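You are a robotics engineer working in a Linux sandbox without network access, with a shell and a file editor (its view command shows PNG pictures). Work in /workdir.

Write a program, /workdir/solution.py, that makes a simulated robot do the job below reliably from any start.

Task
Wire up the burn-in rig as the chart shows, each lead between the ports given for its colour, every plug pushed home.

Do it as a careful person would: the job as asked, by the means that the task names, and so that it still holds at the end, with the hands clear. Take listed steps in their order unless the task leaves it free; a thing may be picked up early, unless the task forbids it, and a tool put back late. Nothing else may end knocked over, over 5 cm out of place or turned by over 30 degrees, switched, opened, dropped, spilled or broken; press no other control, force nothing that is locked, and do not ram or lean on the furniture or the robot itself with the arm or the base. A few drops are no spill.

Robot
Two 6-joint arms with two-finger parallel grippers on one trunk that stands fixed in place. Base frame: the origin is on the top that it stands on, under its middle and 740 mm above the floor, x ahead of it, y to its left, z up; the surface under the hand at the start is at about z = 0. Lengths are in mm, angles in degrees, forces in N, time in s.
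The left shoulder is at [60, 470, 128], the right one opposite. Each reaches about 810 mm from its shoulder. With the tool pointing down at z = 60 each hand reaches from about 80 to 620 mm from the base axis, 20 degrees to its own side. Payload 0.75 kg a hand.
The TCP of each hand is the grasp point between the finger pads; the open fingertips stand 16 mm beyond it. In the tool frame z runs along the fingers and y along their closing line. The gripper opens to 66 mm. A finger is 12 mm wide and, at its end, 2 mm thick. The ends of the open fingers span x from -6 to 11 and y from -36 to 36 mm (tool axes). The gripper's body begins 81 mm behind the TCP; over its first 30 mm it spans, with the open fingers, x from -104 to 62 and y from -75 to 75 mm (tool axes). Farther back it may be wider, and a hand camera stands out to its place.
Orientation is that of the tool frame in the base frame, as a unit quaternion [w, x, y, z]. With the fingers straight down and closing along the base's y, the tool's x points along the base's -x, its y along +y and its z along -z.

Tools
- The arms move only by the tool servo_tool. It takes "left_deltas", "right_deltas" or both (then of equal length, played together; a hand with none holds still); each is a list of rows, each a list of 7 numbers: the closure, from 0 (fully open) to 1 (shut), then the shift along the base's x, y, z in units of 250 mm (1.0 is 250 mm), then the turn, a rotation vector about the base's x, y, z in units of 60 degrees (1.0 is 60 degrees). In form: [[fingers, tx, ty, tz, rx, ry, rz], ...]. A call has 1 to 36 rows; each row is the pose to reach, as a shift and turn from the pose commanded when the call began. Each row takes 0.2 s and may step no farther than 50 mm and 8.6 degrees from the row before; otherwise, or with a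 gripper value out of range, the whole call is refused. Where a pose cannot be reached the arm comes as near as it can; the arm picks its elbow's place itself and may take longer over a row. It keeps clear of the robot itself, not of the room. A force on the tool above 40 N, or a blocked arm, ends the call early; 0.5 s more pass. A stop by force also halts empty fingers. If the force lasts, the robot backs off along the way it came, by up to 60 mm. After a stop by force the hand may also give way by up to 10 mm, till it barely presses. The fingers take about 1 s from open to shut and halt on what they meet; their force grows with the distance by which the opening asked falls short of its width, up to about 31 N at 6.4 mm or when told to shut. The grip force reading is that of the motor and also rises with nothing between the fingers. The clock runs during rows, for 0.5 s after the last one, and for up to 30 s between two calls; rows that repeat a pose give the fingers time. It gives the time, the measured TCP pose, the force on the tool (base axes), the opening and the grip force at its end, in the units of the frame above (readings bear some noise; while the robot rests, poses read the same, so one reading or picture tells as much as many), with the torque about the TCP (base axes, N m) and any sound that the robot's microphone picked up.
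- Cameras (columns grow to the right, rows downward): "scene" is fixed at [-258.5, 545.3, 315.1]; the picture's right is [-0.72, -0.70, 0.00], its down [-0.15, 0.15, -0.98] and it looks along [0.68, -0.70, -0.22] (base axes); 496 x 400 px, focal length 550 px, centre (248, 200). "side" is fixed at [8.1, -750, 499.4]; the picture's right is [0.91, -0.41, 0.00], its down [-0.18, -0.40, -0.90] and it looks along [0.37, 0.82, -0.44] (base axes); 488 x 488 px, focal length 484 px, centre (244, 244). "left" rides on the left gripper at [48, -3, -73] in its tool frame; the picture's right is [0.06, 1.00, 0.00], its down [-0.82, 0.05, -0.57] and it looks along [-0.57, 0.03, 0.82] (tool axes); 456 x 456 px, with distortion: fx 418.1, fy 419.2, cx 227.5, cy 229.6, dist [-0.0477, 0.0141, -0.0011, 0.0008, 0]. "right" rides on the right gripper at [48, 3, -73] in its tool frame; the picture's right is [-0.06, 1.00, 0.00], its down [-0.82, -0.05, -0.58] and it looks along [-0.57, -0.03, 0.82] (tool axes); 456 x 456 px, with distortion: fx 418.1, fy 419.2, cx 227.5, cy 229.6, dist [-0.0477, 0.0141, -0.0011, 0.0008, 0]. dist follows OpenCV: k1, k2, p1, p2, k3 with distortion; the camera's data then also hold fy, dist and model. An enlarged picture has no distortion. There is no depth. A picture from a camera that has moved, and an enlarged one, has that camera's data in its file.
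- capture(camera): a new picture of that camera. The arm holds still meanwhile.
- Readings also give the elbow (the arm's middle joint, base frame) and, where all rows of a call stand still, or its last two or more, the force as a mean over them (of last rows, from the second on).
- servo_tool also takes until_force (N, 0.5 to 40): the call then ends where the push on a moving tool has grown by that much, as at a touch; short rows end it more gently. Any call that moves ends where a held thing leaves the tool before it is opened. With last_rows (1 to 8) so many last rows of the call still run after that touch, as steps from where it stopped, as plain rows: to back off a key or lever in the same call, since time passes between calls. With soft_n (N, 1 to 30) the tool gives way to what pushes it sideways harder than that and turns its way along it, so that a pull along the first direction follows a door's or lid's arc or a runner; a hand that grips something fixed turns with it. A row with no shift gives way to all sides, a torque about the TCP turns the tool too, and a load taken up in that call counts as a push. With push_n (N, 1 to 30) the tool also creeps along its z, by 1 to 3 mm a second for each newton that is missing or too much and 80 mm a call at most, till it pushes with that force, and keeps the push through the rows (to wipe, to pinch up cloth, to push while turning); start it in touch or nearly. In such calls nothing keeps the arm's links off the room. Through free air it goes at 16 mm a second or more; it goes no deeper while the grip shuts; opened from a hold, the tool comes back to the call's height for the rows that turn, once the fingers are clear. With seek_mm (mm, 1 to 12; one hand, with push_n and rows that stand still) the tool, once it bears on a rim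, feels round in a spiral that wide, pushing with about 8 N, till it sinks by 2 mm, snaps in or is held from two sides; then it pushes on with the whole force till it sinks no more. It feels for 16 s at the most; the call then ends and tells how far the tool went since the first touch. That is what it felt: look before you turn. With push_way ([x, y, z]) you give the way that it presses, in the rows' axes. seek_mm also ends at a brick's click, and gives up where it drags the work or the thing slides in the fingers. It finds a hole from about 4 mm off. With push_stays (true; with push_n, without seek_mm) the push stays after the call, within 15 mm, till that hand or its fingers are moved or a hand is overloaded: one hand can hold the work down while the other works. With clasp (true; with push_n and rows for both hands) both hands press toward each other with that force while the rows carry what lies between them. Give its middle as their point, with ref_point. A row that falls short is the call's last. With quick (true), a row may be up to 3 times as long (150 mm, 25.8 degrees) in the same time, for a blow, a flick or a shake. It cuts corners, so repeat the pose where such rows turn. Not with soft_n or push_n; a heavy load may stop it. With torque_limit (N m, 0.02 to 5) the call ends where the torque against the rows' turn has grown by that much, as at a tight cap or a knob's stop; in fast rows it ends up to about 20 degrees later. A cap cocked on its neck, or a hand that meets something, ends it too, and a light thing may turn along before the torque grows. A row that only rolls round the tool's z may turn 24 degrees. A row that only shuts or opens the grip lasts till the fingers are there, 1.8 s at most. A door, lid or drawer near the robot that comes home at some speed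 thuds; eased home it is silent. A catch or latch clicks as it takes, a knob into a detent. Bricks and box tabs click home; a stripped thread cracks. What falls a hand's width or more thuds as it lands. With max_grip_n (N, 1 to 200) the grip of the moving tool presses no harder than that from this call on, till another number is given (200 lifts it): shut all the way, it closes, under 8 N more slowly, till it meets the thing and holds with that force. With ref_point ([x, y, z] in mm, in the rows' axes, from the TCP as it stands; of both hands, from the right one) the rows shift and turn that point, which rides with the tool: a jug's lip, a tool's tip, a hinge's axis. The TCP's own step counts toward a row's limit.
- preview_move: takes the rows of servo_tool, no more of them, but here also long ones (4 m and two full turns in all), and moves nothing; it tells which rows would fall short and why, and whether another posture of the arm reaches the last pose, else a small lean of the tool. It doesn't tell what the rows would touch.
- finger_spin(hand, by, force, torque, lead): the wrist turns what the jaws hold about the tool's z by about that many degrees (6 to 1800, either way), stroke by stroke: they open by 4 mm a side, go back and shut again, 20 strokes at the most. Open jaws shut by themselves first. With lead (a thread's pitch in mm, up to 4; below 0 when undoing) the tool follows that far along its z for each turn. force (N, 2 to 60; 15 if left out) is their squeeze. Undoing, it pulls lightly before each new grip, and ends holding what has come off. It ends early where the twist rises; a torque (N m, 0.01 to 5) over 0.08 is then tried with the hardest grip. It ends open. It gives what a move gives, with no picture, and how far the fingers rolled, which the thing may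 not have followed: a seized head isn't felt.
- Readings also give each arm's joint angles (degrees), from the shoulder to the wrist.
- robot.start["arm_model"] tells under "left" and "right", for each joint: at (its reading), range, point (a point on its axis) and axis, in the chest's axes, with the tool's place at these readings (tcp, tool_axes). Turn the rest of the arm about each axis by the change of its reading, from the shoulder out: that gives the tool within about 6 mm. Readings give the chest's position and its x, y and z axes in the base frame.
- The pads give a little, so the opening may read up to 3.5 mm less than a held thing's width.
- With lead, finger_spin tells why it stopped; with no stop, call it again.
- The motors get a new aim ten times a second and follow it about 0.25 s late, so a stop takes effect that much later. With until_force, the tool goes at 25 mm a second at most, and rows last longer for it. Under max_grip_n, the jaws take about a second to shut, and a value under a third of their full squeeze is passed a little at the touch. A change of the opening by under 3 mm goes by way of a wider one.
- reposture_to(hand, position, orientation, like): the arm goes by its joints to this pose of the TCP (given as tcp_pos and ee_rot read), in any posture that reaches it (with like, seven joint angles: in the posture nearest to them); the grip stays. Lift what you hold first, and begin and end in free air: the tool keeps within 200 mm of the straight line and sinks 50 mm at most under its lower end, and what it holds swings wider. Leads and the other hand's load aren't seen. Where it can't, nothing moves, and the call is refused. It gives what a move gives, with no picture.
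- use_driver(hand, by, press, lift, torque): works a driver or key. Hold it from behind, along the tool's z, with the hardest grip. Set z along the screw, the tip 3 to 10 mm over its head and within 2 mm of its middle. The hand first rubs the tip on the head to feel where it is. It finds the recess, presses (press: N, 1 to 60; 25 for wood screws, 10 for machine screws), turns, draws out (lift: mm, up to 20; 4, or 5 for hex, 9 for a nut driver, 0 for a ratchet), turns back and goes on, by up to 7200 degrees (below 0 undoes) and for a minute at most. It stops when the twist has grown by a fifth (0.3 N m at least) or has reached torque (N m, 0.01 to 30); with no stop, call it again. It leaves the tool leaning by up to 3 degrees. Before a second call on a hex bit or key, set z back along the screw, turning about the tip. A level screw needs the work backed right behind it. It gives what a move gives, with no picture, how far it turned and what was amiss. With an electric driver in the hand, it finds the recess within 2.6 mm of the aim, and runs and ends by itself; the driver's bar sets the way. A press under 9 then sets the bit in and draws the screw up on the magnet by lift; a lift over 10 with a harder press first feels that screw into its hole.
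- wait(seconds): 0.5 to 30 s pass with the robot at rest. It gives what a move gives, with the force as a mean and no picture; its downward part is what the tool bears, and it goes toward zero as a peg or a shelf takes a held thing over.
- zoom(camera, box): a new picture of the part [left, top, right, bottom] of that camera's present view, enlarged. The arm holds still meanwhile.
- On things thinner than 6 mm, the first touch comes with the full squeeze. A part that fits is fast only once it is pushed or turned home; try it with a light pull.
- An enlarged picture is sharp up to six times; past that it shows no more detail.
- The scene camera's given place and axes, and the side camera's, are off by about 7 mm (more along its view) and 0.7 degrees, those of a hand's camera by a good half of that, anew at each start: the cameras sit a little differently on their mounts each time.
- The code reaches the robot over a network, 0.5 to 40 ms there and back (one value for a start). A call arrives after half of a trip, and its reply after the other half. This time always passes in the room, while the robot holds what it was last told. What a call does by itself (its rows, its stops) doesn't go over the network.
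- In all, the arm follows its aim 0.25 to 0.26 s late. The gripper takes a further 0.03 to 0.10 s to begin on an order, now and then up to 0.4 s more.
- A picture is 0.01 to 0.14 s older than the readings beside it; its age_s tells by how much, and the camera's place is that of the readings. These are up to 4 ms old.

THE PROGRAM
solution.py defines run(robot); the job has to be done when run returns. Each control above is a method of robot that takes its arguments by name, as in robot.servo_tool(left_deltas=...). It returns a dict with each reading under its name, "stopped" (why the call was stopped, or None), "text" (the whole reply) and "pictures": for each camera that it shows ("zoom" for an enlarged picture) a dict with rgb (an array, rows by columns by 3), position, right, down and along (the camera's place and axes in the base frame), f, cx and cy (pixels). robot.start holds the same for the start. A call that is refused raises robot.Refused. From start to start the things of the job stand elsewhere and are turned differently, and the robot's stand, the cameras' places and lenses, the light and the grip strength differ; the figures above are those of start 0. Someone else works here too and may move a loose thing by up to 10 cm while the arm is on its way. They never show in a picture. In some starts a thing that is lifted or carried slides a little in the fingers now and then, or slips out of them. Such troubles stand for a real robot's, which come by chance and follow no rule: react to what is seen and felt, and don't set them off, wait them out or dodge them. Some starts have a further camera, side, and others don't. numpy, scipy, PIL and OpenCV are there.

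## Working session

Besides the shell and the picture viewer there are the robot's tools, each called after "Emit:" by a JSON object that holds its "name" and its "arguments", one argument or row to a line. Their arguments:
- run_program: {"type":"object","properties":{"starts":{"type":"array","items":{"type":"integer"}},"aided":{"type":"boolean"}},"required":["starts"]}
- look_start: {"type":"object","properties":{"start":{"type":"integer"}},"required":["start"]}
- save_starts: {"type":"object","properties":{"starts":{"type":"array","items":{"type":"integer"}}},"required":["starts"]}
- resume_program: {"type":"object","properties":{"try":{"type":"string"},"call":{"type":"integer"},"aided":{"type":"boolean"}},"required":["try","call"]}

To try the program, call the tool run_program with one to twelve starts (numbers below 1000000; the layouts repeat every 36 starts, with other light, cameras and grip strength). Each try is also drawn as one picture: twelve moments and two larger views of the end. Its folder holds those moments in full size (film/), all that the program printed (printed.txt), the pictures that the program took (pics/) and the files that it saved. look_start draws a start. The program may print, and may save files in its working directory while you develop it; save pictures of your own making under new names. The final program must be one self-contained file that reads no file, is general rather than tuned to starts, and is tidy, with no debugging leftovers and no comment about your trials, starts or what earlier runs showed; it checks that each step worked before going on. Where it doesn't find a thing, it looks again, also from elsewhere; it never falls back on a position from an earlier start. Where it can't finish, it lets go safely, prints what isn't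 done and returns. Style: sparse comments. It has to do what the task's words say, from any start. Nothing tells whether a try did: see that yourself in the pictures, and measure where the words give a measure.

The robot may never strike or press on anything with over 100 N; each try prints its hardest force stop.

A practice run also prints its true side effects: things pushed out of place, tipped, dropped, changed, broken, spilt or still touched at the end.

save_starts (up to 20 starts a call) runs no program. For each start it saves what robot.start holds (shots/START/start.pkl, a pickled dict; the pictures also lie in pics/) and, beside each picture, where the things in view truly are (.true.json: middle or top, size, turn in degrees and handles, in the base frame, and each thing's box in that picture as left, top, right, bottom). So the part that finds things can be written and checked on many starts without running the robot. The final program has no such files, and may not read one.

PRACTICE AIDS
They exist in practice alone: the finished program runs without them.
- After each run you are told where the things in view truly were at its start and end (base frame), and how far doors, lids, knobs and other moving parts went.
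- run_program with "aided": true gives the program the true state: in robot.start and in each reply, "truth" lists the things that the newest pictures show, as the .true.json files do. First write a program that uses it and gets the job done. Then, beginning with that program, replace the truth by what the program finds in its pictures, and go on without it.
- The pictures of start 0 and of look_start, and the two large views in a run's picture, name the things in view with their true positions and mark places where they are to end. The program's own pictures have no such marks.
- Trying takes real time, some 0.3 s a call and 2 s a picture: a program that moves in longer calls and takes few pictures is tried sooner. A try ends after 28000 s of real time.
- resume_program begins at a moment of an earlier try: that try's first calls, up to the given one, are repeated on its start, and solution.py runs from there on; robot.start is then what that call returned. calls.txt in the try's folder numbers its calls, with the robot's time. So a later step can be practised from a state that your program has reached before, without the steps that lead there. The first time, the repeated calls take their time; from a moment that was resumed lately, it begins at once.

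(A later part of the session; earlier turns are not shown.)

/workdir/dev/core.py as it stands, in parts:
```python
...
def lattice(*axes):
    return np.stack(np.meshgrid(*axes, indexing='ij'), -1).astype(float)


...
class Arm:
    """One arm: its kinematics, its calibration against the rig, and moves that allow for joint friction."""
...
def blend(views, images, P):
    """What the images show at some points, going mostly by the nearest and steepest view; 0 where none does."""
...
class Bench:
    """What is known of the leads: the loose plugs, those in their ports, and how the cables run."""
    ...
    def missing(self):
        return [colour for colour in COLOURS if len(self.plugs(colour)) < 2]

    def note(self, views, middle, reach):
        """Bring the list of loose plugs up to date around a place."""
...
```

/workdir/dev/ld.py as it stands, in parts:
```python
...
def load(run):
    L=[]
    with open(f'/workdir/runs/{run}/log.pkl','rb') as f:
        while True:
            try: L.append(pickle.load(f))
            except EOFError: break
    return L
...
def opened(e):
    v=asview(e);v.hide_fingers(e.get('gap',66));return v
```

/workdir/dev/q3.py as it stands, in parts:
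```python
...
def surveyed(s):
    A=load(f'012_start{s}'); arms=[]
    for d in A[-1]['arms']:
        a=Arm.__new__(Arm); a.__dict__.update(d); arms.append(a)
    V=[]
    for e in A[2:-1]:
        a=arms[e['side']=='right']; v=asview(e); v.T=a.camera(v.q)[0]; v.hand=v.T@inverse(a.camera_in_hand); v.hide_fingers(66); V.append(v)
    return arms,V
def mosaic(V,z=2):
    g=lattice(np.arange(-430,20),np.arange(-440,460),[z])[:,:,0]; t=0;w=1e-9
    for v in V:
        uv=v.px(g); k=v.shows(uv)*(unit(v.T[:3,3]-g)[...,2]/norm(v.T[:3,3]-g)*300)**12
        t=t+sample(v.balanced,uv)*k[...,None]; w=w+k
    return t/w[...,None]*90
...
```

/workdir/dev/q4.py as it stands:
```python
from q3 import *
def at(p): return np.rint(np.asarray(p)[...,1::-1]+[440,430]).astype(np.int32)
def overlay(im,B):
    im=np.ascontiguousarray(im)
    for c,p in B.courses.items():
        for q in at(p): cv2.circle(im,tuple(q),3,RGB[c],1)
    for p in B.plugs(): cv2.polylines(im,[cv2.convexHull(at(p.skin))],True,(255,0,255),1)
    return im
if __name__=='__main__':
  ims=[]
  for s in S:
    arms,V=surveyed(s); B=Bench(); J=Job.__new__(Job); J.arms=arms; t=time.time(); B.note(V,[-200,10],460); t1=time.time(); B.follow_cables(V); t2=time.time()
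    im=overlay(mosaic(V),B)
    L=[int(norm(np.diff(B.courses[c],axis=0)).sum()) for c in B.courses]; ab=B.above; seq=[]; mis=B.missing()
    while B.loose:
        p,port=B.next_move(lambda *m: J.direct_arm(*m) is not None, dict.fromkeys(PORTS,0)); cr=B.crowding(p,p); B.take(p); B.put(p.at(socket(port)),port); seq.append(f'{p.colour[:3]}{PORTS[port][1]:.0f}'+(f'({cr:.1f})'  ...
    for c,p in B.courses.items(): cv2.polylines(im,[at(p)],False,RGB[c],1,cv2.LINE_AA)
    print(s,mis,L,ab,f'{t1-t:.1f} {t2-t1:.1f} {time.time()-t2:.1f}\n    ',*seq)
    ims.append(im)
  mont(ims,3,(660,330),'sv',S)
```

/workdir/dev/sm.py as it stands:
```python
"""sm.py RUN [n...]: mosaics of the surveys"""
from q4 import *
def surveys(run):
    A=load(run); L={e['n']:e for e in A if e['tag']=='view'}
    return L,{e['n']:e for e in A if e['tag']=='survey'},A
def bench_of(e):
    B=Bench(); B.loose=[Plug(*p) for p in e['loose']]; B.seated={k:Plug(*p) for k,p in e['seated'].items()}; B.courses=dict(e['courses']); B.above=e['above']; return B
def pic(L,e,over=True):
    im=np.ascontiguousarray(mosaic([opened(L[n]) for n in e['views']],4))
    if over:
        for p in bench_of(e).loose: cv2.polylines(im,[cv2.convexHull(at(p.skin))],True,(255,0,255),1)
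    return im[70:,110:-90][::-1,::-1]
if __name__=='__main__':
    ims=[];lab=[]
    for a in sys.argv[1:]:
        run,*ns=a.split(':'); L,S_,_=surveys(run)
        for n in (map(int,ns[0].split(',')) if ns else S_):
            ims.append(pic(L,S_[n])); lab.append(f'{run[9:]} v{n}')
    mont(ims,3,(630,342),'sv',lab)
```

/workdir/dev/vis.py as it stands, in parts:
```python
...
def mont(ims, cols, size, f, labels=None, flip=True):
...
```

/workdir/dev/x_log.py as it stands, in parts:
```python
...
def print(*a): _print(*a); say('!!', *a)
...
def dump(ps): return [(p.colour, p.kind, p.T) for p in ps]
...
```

Emit:
{"name": "run_program", "arguments": {
  "starts": [27,28,29,30,31,32,33,34,35],
  "aided": true
}}

```text
start 27: the program ran to its end; ended at 72 s after 42 calls; force stops 0; side effects: none; picture: runs/015_start27/film.png
truly, at the start (base frame, mm): black lead middle [308.0, 120.0, 2.0]; black plug middle [428.0, 131.0, 6.0], turned -96.0 degrees; black plug middle [422.0, 85.0, 6.0], turned -94.0 degrees; red lead middle [265.0, -111.0, 2.0]; red plug middle [386.0, -104.0, 5.0], turned -97.0 degrees; red plug middle [380.0, -149.0, 5.0], turned -98.0 degrees; yellow lead middle [234.0, 138.0, 3.0]; yellow plug middle [351.0, 172.0, 5.0], turned -84.0 degrees; yellow plug middle [349.0, 127.0, 5.0], turned -84.0 degrees; blue lead middle [267.0, -215.0, 2.0]; blue plug middle [387.0, -227.0, 5.0], turned -107.0 degrees; blue plug middle [374.0, -271.0, 5.0], turned -107.0 degrees; green lead middle [284.0, 31.0, 2.0]; green plug middle [397.0, -14.0, 5.0], turned -122.0 degrees; green plug middle [373.0, -53.0, 5.0], turned -122.0 degrees; white lead middle [303.0, -331.0, 2.0]
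truly, at the end (base frame, mm): black lead middle [308.0, 120.0, 2.0]; black plug middle [428.0, 131.0, 6.0], turned -96.0 degrees; black plug middle [422.0, 85.0, 6.0], turned -94.0 degrees; red lead middle [265.0, -111.0, 2.0]; red plug middle [386.0, -104.0, 5.0], turned -97.0 degrees; red plug middle [380.0, -149.0, 5.0], turned -98.0 degrees; yellow lead middle [234.0, 138.0, 3.0]; yellow plug middle [351.0, 172.0, 5.0], turned -84.0 degrees; yellow plug middle [349.0, 127.0, 5.0], turned -84.0 degrees; blue lead middle [267.0, -215.0, 2.0]; blue plug middle [387.0, -227.0, 5.0], turned -107.0 degrees; blue plug middle [374.0, -271.0, 5.0], turned -107.0 degrees; green lead middle [284.0, 31.0, 2.0]; green plug middle [397.0, -14.0, 5.0], turned -122.0 degrees; green plug middle [373.0, -53.0, 5.0], turned -122.0 degrees; white lead middle [303.0, -331.0, 2.0]

start 28: the program ran to its end; ended at 74 s after 42 calls; force stops 0; side effects: none; picture: runs/015_start28/film.png
truly, at the start (base frame, mm): black lead middle [267.0, 151.0, 6.0]; black plug middle [366.0, 91.0, 6.0], turned -128.0 degrees; black plug middle [338.0, 55.0, 6.0], turned -128.0 degrees; red lead middle [252.0, -96.0, 2.0]; red plug middle [373.0, -89.0, 5.0], turned -91.0 degrees; red plug middle [367.0, -133.0, 5.0], turned -96.0 degrees; yellow lead middle [189.0, 124.0, 2.0]; yellow plug middle [292.0, 182.0, 5.0], turned -72.0 degrees; yellow plug middle [308.0, 139.0, 5.0], turned -72.0 degrees; blue lead middle [187.0, -218.0, 2.0]; blue plug middle [302.0, -183.0, 5.0], turned -84.0 degrees; blue plug middle [308.0, -229.0, 5.0], turned -84.0 degrees; green lead middle [185.0, -70.0, 3.0]; green plug middle [291.0, -6.0, 5.0], turned -70.0 degrees; green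 plug middle [301.0, -42.0, 5.0], turned -67.0 degrees; white lead middle [126.0, -307.0, 2.0]
truly, at the end (base frame, mm): black lead middle [267.0, 151.0, 6.0]; black plug middle [366.0, 91.0, 6.0], turned -128.0 degrees; black plug middle [338.0, 55.0, 6.0], turned -128.0 degrees; red lead middle [252.0, -96.0, 2.0]; red plug middle [373.0, -89.0, 5.0], turned -91.0 degrees; red plug middle [367.0, -133.0, 5.0], turned -96.0 degrees; yellow lead middle [189.0, 124.0, 2.0]; yellow plug middle [292.0, 182.0, 5.0], turned -72.0 degrees; yellow plug middle [308.0, 139.0, 5.0], turned -72.0 degrees; blue lead middle [187.0, -218.0, 2.0]; blue plug middle [302.0, -183.0, 5.0], turned -84.0 degrees; blue plug middle [308.0, -229.0, 5.0], turned -84.0 degrees; green lead middle [185.0, -70.0, 3.0]; green plug middle [291.0, -6.0, 5.0], turned -70.0 degrees; green plug middle [301.0, -42.0, 5.0], turned -67.0 degrees; white lead middle [126.0, -307.0, 2.0]

start 29: the program ran to its end; ended at 73 s after 42 calls; force stops 0; side effects: none; picture: runs/015_start29/film.png
truly, at the start (base frame, mm): black lead middle [279.0, 99.0, 3.0]; black plug middle [396.0, 51.0, 6.0], turned -117.0 degrees; black plug middle [352.0, 9.0, 6.0], turned -127.0 degrees; red lead middle [234.0, -205.0, 3.0]; red plug middle [350.0, -168.0, 5.0], turned -86.0 degrees; red plug middle [354.0, -216.0, 5.0], turned -85.0 degrees; yellow lead middle [306.0, 120.0, 4.0]; yellow plug middle [416.0, 169.0, 5.0], turned -76.0 degrees; yellow plug middle [423.0, 123.0, 5.0], turned -75.0 degrees; blue lead middle [300.0, -239.0, 2.0]; blue plug middle [420.0, -252.0, 5.0], turned -107.0 degrees; blue plug middle [407.0, -296.0, 5.0], turned -107.0 degrees; green lead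 middle [294.0, -61.0, 2.0]; green plug middle [415.0, -78.0, 5.0], turned -109.0 degrees; green plug middle [401.0, -122.0, 5.0], turned -109.0 degrees; white lead middle [178.0, -337.0, 2.0]
truly, at the end (base frame, mm): black lead middle [279.0, 99.0, 3.0]; black plug middle [396.0, 51.0, 6.0], turned -117.0 degrees; black plug middle [352.0, 9.0, 6.0], turned -127.0 degrees; red lead middle [234.0, -205.0, 3.0]; red plug middle [350.0, -168.0, 5.0], turned -86.0 degrees; red plug middle [354.0, -216.0, 5.0], turned -85.0 degrees; yellow lead middle [306.0, 120.0, 4.0]; yellow plug middle [416.0, 169.0, 5.0], turned -76.0 degrees; yellow plug middle [423.0, 123.0, 5.0], turned -75.0 degrees; blue lead middle [300.0, -239.0, 2.0]; blue plug middle [420.0, -252.0, 5.0], turned -107.0 degrees; blue plug middle [407.0, -296.0, 5.0], turned -107.0 degrees; green lead middle [294.0, -61.0, 2.0]; green plug middle [415.0, -78.0, 5.0], turned -109.0 degrees; green plug middle [401.0, -122.0, 5.0], turned -109.0 degrees; white lead middle [178.0, -337.0, 2.0]

start 30: the program ran to its end; ended at 73 s after 42 calls; force stops 0; side effects: none; picture: runs/015_start30/film.png
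truly, at the start (base frame, mm): black lead middle [248.0, 103.0, 3.0]; black plug middle [366.0, 125.0, 6.0], turned -90.0 degrees; black plug middle [366.0, 76.0, 6.0], turned -91.0 degrees; red lead middle [261.0, -54.0, 2.0]; red plug middle [381.0, -45.0, 5.0], turned -97.0 degrees; red plug middle [376.0, -91.0, 5.0], turned -97.0 degrees; yellow lead middle [249.0, 155.0, 3.0]; yellow plug middle [353.0, 217.0, 5.0], turned -70.0 degrees; yellow plug middle [359.0, 183.0, 5.0], turned -59.0 degrees; blue lead middle [280.0, -144.0, 2.0]; blue plug middle [398.0, -167.0, 5.0], turned -112.0 degrees; blue plug middle [381.0, -210.0, 5.0], turned -112.0 degrees; green lead middle [308.0, 121.0, 3.0]; green plug middle [418.0, 162.0, 5.0], turned -83.0 degrees; green plug middle [434.0, 121.0, 5.0], turned -83.0 degrees; white lead middle [264.0, -212.0, 2.0]
truly, at the end (base frame, mm): black lead middle [248.0, 103.0, 3.0]; black plug middle [366.0, 125.0, 6.0], turned -90.0 degrees; black plug middle [366.0, 76.0, 6.0], turned -91.0 degrees; red lead middle [261.0, -54.0, 2.0]; red plug middle [381.0, -45.0, 5.0], turned -97.0 degrees; red plug middle [376.0, -91.0, 5.0], turned -97.0 degrees; yellow lead middle [249.0, 155.0, 3.0]; yellow plug middle [353.0, 217.0, 5.0], turned -70.0 degrees; yellow plug middle [359.0, 183.0, 5.0], turned -59.0 degrees; blue lead middle [280.0, -144.0, 2.0]; blue plug middle [398.0, -167.0, 5.0], turned -112.0 degrees; blue plug middle [381.0, -210.0, 5.0], turned -112.0 degrees; green lead middle [308.0, 121.0, 3.0]; green plug middle [418.0, 162.0, 5.0], turned -83.0 degrees; green plug middle [434.0, 121.0, 5.0], turned -83.0 degrees; white lead middle [264.0, -212.0, 2.0]

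start 31: the program ran to its end; ended at 74 s after 42 calls; force stops 0; side effects: none; picture: runs/015_start31/film.png
truly, at the start (base frame, mm): black lead middle [275.0, 9.0, 3.0]; black plug middle [379.0, 66.0, 6.0], turned -69.0 degrees; black plug middle [395.0, 23.0, 6.0], turned -74.0 degrees; red lead middle [226.0, -180.0, 2.0]; red plug middle [343.0, -151.0, 5.0], turned -87.0 degrees; red plug middle [346.0, -197.0, 5.0], turned -87.0 degrees; yellow lead middle [210.0, 122.0, 2.0]; yellow plug middle [329.0, 116.0, 5.0], turned -104.0 degrees; yellow plug middle [318.0, 71.0, 5.0], turned -104.0 degrees; blue lead middle [288.0, -256.0, 2.0]; blue plug middle [403.0, -222.0, 5.0], turned -84.0 degrees; blue plug middle [409.0, -267.0, 5.0], turned -85.0 degrees; green lead middle [289.0, -55.0, 3.0]; green plug middle [405.0, -43.0, 5.0], turned -101.0 degrees; green plug middle [411.0, -90.0, 5.0], turned -94.0 degrees; white lead middle [290.0, -316.0, 4.0]
truly, at the end (base frame, mm): black lead middle [275.0, 9.0, 3.0]; black plug middle [379.0, 66.0, 6.0], turned -69.0 degrees; black plug middle [395.0, 23.0, 6.0], turned -74.0 degrees; red lead middle [226.0, -180.0, 2.0]; red plug middle [343.0, -151.0, 5.0], turned -87.0 degrees; red plug middle [346.0, -197.0, 5.0], turned -87.0 degrees; yellow lead middle [210.0, 122.0, 2.0]; yellow plug middle [329.0, 116.0, 5.0], turned -104.0 degrees; yellow plug middle [318.0, 71.0, 5.0], turned -104.0 degrees; blue lead middle [288.0, -256.0, 2.0]; blue plug middle [403.0, -222.0, 5.0], turned -84.0 degrees; blue plug middle [409.0, -267.0, 5.0], turned -85.0 degrees; green lead middle [289.0, -55.0, 3.0]; green plug middle [405.0, -43.0, 5.0], turned -101.0 degrees; green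 plug middle [411.0, -90.0, 5.0], turned -94.0 degrees; white lead middle [290.0, -316.0, 4.0]

start 32: the program ran to its end; ended at 73 s after 42 calls; force stops 0; side effects: none; picture: runs/015_start32/film.png
truly, at the start (base frame, mm): black lead middle [282.0, 82.0, 3.0]; black plug middle [401.0, 73.0, 6.0], turned -102.0 degrees; black plug middle [390.0, 28.0, 6.0], turned -106.0 degrees; red lead middle [293.0, -118.0, 2.0]; red plug middle [413.0, -114.0, 5.0], turned -99.0 degrees; red plug middle [407.0, -159.0, 5.0], turned -99.0 degrees; yellow lead middle [315.0, 139.0, 3.0]; yellow plug middle [432.0, 166.0, 5.0], turned -88.0 degrees; yellow plug middle [432.0, 120.0, 5.0], turned -89.0 degrees; blue lead middle [183.0, -178.0, 2.0]; blue plug middle [303.0, -192.0, 5.0], turned -107.0 degrees; blue plug middle [290.0, -236.0, 5.0], turned -107.0 degrees; green lead middle [246.0, -35.0, 2.0]; green plug middle [366.0, -15.0, 5.0], turned -92.0 degrees; green plug middle [365.0, -61.0, 5.0], turned -92.0 degrees; white lead middle [166.0, -264.0, 2.0]
truly, at the end (base frame, mm): black lead middle [282.0, 82.0, 3.0]; black plug middle [401.0, 73.0, 6.0], turned -102.0 degrees; black plug middle [390.0, 28.0, 6.0], turned -106.0 degrees; red lead middle [293.0, -118.0, 2.0]; red plug middle [413.0, -114.0, 5.0], turned -99.0 degrees; red plug middle [407.0, -159.0, 5.0], turned -99.0 degrees; yellow lead middle [315.0, 139.0, 3.0]; yellow plug middle [432.0, 166.0, 5.0], turned -88.0 degrees; yellow plug middle [432.0, 120.0, 5.0], turned -89.0 degrees; blue lead middle [183.0, -178.0, 2.0]; blue plug middle [303.0, -192.0, 5.0], turned -107.0 degrees; blue plug middle [290.0, -236.0, 5.0], turned -107.0 degrees; green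 lead middle [246.0, -35.0, 2.0]; green plug middle [366.0, -15.0, 5.0], turned -92.0 degrees; green plug middle [365.0, -61.0, 5.0], turned -92.0 degrees; white lead middle [166.0, -264.0, 2.0]

start 33: the program ran to its end; ended at 73 s after 42 calls; force stops 0; side effects: none; picture: runs/015_start33/film.png
truly, at the start (base frame, mm): black lead middle [317.0, 207.0, 4.0]; black plug middle [431.0, 169.0, 6.0], turned -119.0 degrees; black plug middle [408.0, 130.0, 6.0], turned -119.0 degrees; red lead middle [222.0, -90.0, 2.0]; red plug middle [333.0, -43.0, 5.0], turned -78.0 degrees; red plug middle [343.0, -88.0, 5.0], turned -78.0 degrees; yellow lead middle [279.0, 207.0, 3.0]; yellow plug middle [382.0, 276.0, 5.0], turned -67.0 degrees; yellow plug middle [384.0, 240.0, 5.0], turned -57.0 degrees; blue lead middle [167.0, -184.0, 2.0]; blue plug middle [281.0, -144.0, 5.0], turned -82.0 degrees; blue plug middle [288.0, -189.0, 5.0], turned -82.0 degrees; green lead middle [287.0, 7.0, 2.0]; green plug middle [398.0, 56.0, 5.0], turned -77.0 degrees; green plug middle [409.0, 11.0, 5.0], turned -77.0 degrees; white lead middle [285.0, -245.0, 2.0]
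truly, at the end (base frame, mm): black lead middle [317.0, 207.0, 4.0]; black plug middle [431.0, 169.0, 6.0], turned -119.0 degrees; black plug middle [408.0, 130.0, 6.0], turned -119.0 degrees; red lead middle [222.0, -90.0, 2.0]; red plug middle [333.0, -43.0, 5.0], turned -78.0 degrees; red plug middle [343.0, -88.0, 5.0], turned -78.0 degrees; yellow lead middle [279.0, 207.0, 3.0]; yellow plug middle [382.0, 276.0, 5.0], turned -67.0 degrees; yellow plug middle [384.0, 240.0, 5.0], turned -57.0 degrees; blue lead middle [167.0, -184.0, 2.0]; blue plug middle [281.0, -144.0, 5.0], turned -82.0 degrees; blue plug middle [288.0, -189.0, 5.0], turned -82.0 degrees; green lead middle [287.0, 7.0, 2.0]; green plug middle [398.0, 56.0, 5.0], turned -77.0 degrees; green plug middle [409.0, 11.0, 5.0], turned -77.0 degrees; white lead middle [285.0, -245.0, 2.0]

start 34: the program ran to its end; ended at 75 s after 42 calls; force stops 0; side effects: none; picture: runs/015_start34/film.png
truly, at the start (base frame, mm): black lead middle [270.0, -12.0, 3.0]; black plug middle [386.0, 17.0, 6.0], turned -90.0 degrees; black plug middle [386.0, -29.0, 6.0], turned -90.0 degrees; red lead middle [220.0, -179.0, 2.0]; red plug middle [341.0, -160.0, 5.0], turned -90.0 degrees; red plug middle [338.0, -204.0, 5.0], turned -96.0 degrees; yellow lead middle [181.0, -28.0, 2.0]; yellow plug middle [293.0, 10.0, 5.0], turned -83.0 degrees; yellow plug middle [300.0, -35.0, 5.0], turned -83.0 degrees; blue lead middle [220.0, -254.0, 2.0]; blue plug middle [331.0, -243.0, 5.0], turned -101.0 degrees; blue plug middle [343.0, -291.0, 5.0], turned -104.0 degrees; green lead middle [298.0, -115.0, 2.0]; green plug middle [415.0, -114.0, 5.0], turned -90.0 degrees; green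 plug middle [414.0, -160.0, 5.0], turned -90.0 degrees; white lead middle [313.0, -414.0, 2.0]
truly, at the end (base frame, mm): black lead middle [270.0, -12.0, 3.0]; black plug middle [386.0, 17.0, 6.0], turned -90.0 degrees; black plug middle [386.0, -29.0, 6.0], turned -90.0 degrees; red lead middle [220.0, -179.0, 2.0]; red plug middle [341.0, -160.0, 5.0], turned -90.0 degrees; red plug middle [338.0, -204.0, 5.0], turned -96.0 degrees; yellow lead middle [181.0, -28.0, 2.0]; yellow plug middle [293.0, 10.0, 5.0], turned -83.0 degrees; yellow plug middle [300.0, -35.0, 5.0], turned -83.0 degrees; blue lead middle [220.0, -254.0, 2.0]; blue plug middle [331.0, -243.0, 5.0], turned -101.0 degrees; blue plug middle [343.0, -291.0, 5.0], turned -104.0 degrees; green lead middle [298.0, -115.0, 2.0]; green plug middle [415.0, -114.0, 5.0], turned -90.0 degrees; green plug middle [414.0, -160.0, 5.0], turned -90.0 degrees; white lead middle [313.0, -414.0, 2.0]

start 35: the program ran to its end; ended at 86 s after 52 calls; force stops 0; side effects: none; picture: runs/015_start35/film.png
truly, at the start (base frame, mm): black lead middle [310.0, 163.0, 3.0]; black plug middle [426.0, 144.0, 6.0], turned -106.0 degrees; black plug middle [415.0, 100.0, 6.0], turned -108.0 degrees; red lead middle [217.0, -69.0, 2.0]; red plug middle [332.0, -34.0, 5.0], turned -84.0 degrees; red plug middle [338.0, -80.0, 5.0], turned -84.0 degrees; yellow lead middle [251.0, 181.0, 4.0]; yellow plug middle [356.0, 248.0, 5.0], turned -64.0 degrees; yellow plug middle [367.0, 189.0, 5.0], turned -74.0 degrees; blue lead middle [181.0, -224.0, 3.0]; blue plug middle [278.0, -154.0, 5.0], turned -62.0 degrees; blue plug middle [299.0, -195.0, 5.0], turned -68.0 degrees; green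 lead middle [303.0, -3.0, 2.0]; green plug middle [401.0, 57.0, 5.0], turned -56.0 degrees; green plug middle [426.0, 19.0, 5.0], turned -56.0 degrees; white lead middle [266.0, -283.0, 2.0]
truly, at the end (base frame, mm): black lead middle [310.0, 163.0, 3.0]; black plug middle [426.0, 144.0, 6.0], turned -106.0 degrees; black plug middle [415.0, 100.0, 6.0], turned -108.0 degrees; red lead middle [217.0, -69.0, 2.0]; red plug middle [332.0, -34.0, 5.0], turned -84.0 degrees; red plug middle [338.0, -80.0, 5.0], turned -84.0 degrees; yellow lead middle [251.0, 181.0, 4.0]; yellow plug middle [356.0, 248.0, 5.0], turned -64.0 degrees; yellow plug middle [367.0, 189.0, 5.0], turned -74.0 degrees; blue lead middle [181.0, -224.0, 3.0]; blue plug middle [278.0, -154.0, 5.0], turned -62.0 degrees; blue plug middle [299.0, -195.0, 5.0], turned -68.0 degrees; green lead middle [303.0, -3.0, 2.0]; green plug middle [401.0, 57.0, 5.0], turned -56.0 degrees; green plug middle [426.0, 19.0, 5.0], turned -56.0 degrees; white lead middle [266.0, -283.0, 2.0]
```

```bash
cd /workdir/dev && grep -h '!!' ../runs/01[45]_*/say.txt | sed 's/survey.*!!//' ; grep -l '!!' ../runs/01[45]_*/say.txt; cat > all36.py <<'EOF'
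from sm import *
import glob,os
def first(s):
    """arms, views of the first survey of layout s"""
    for r in ('015','014','013'):
        if os.path.exists(f'/workdir/runs/{r}_start{s}'):
            A=[]
            with open(f'/workdir/runs/{r}_start{s}/log.pkl','rb') as f:
                while not A or A[-1]['tag']!='survey': A.append(pickle.load(f))
            L={e['n']:e for e in A if e['tag']=='view'}; arms=[]
            for d in [e for e in A if e['tag']=='arms'][0]['arms']:
                a=Arm.__new__(Arm); a.__dict__.update(d); arms.append(a)
            return arms,[opened(L[n]) for n in A[-1]['views']]
    return surveyed(s)
if __name__=='__main__':
    ims=[];SS=list(map(int,sys.argv[1:]))
    for s in SS:
        arms,V=first(s); ims.append(mosaic(V,3)[50:,90:-70][::-1,::-1]*1.2)
    mont(ims,3,(630,340),'sv',SS)
EOF
python3 all36.py 1 7 8 11 16 19 25 26 27 28 29 30 31 32 33 34 35 4
```

```text
[36s v11] !! fingers False
[50s v16] !! fingers False
[65s v21] !! fingers False
[35s v11] !! fingers False
../runs/014_start11/say.txt
../runs/015_start35/say.txt
```

View /workdir/v/sv.png

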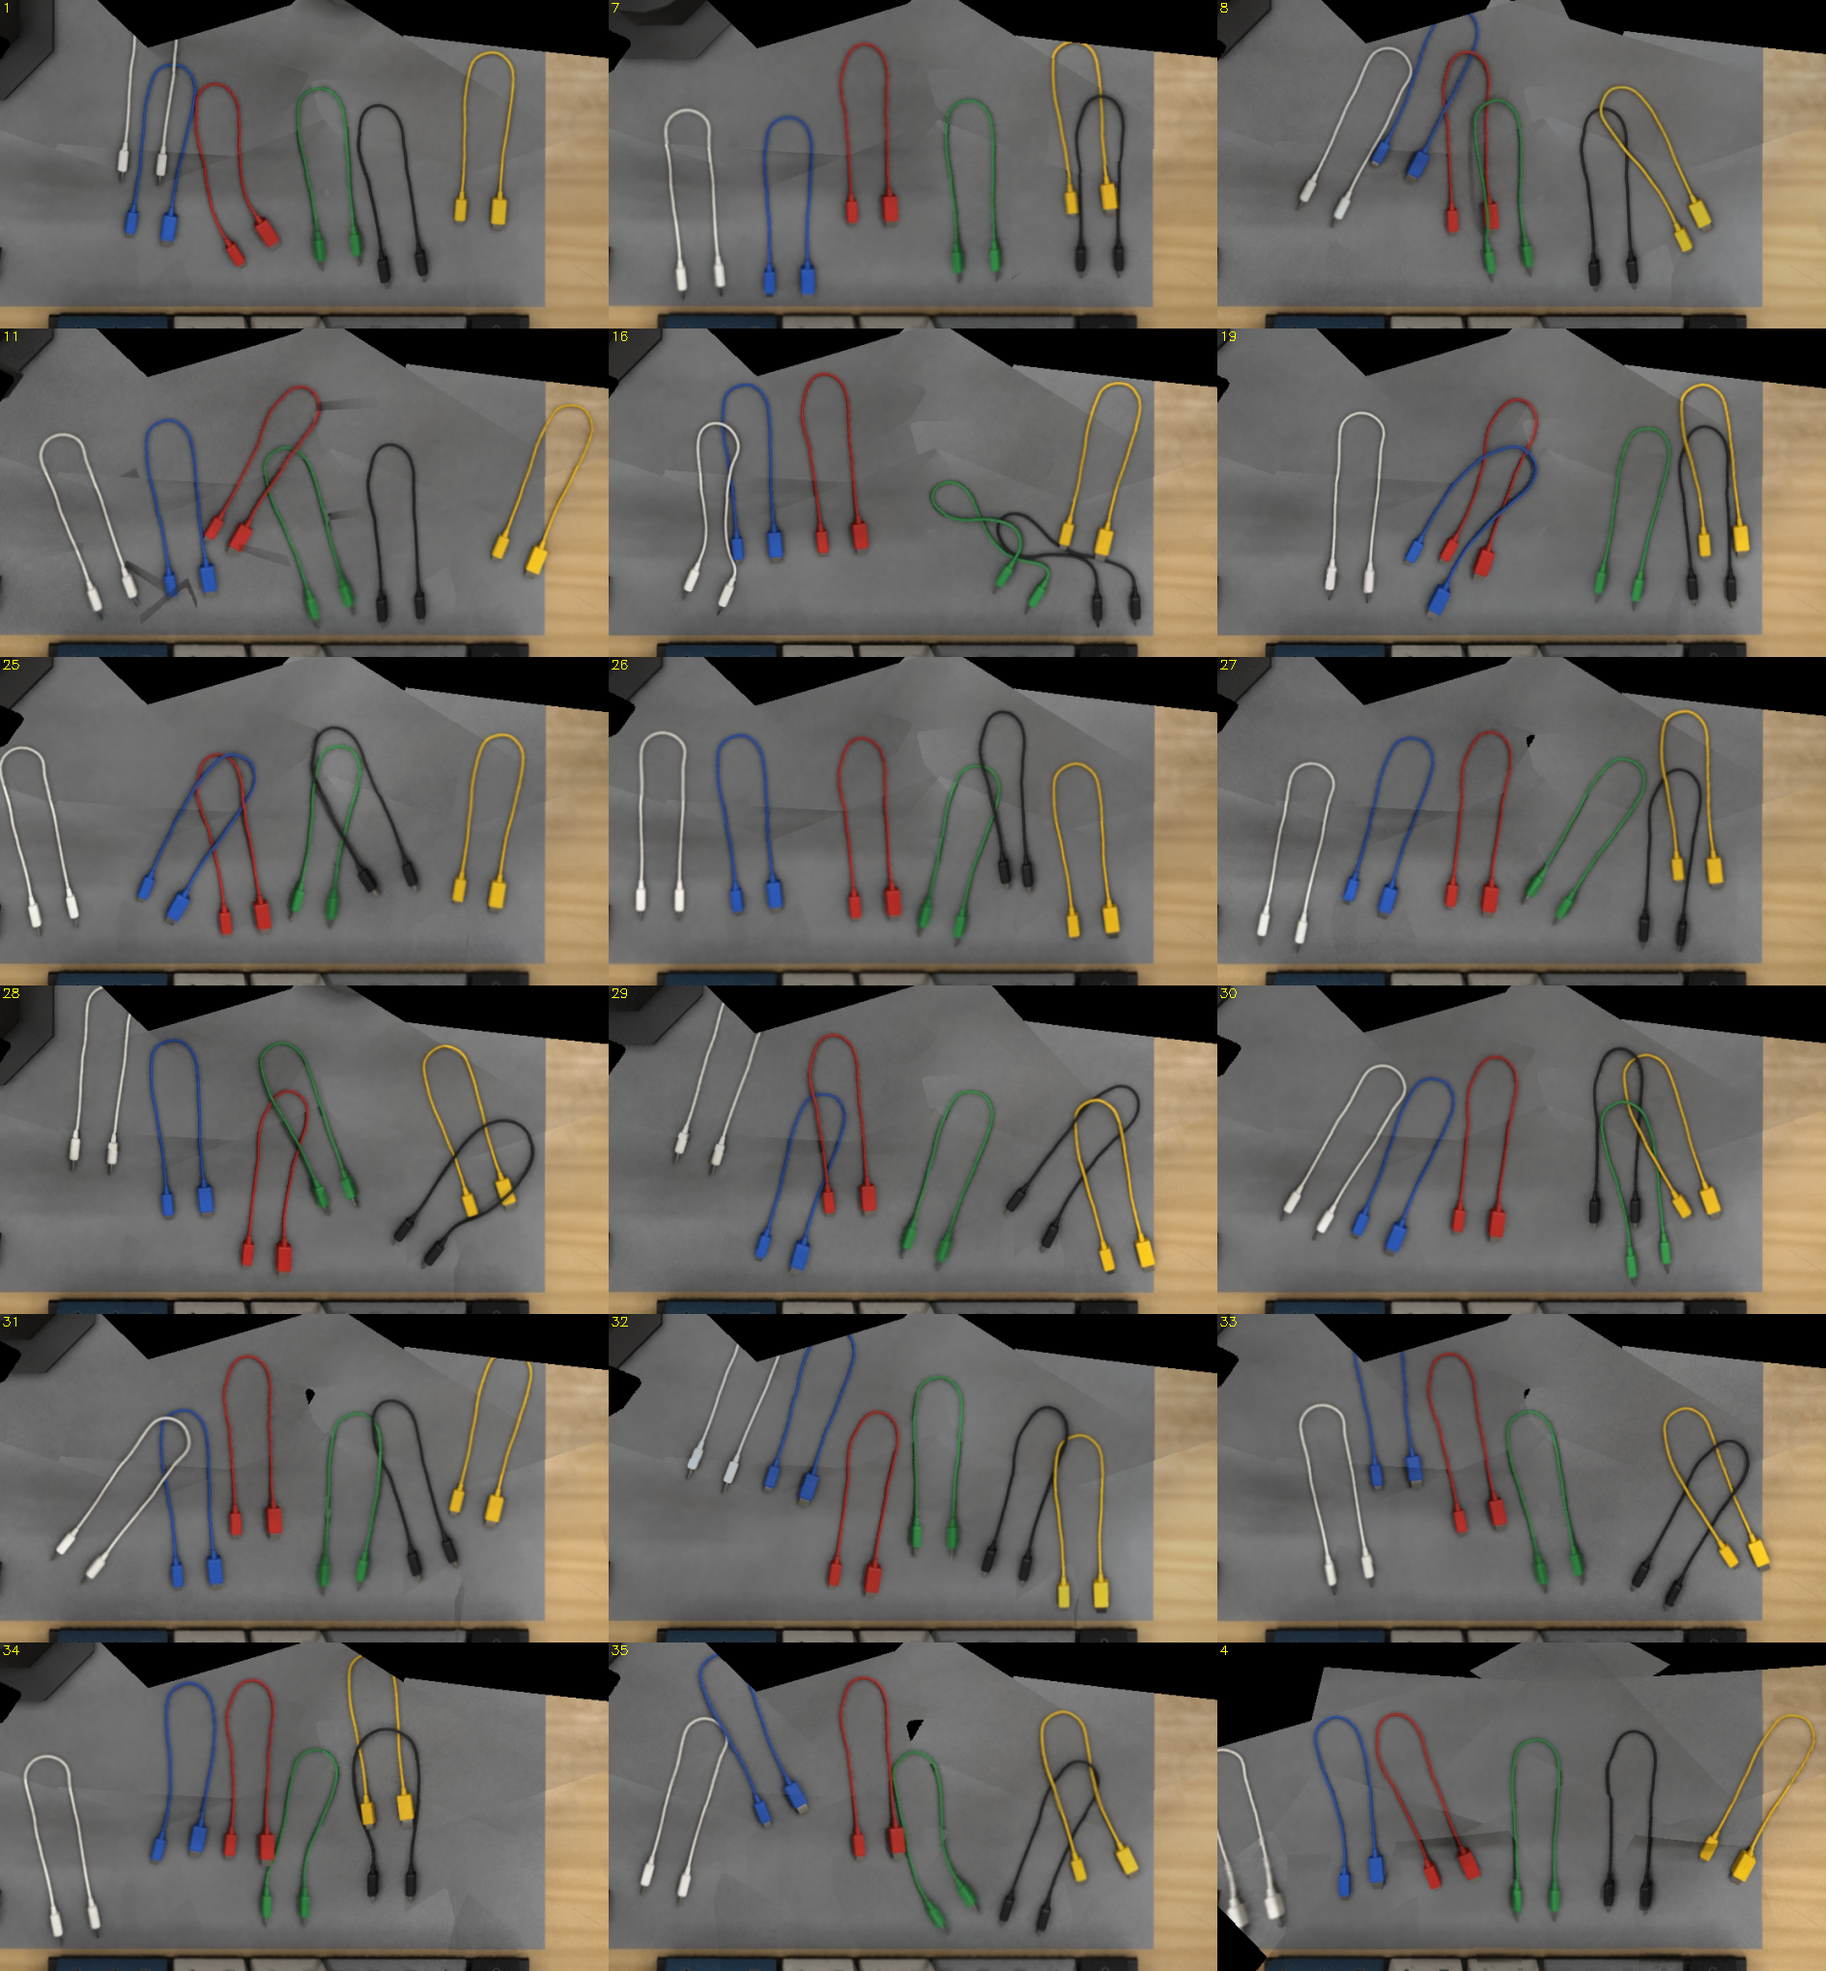

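```bash
cd /workdir/dev && cat > cache36.py <<'EOF'
from all36 import *
from multiprocessing import Pool
def one(s):
    arms,V=first(s); B=Bench(); B.note(V,[-200,10],460)
    return s,[(p.colour,p.kind,p.T) for p in B.loose],B.missing(),[(p.colour,round(p.match,2),round(p.fill,2)) for p in B.loose if p.match*p.fill<.6]
if __name__=='__main__':
    R=Pool(2).map(one,range(36)); pickle.dump({r[0]:r[1] for r in R},open('plugs36.pkl','wb'))
    for r in R:
        if r[2] or r[3]: print(r[0],r[2],[(a,float(b),float(c)) for a,b,c in r[3]])
EOF
OMP_NUM_THREADS=1 OPENBLAS_NUM_THREADS=1 python3 cache36.py
cat > z1.py <<'EOF'
from all36 import *
ims=[]
for s,x,y in ((8,-240,-40),(25,-260,80),(25,-260,-60),(30,-270,200),(33,-200,260),(35,-190,260),(23,-230,10),(27,-230,250)):
    arms,V=first(s); g=lattice(np.arange(x+70,x-70,-.3)[::-1],np.arange(y-70,y+70,.3),[3])[:,:,0]
    ims.append(blend(V,[v.balanced for v in V],g)*110)
mont(ims,4,467,'sv',[8,25,25,30,33,35,23,27])
EOF
python3 z1.py
```

```text
(no output)
```

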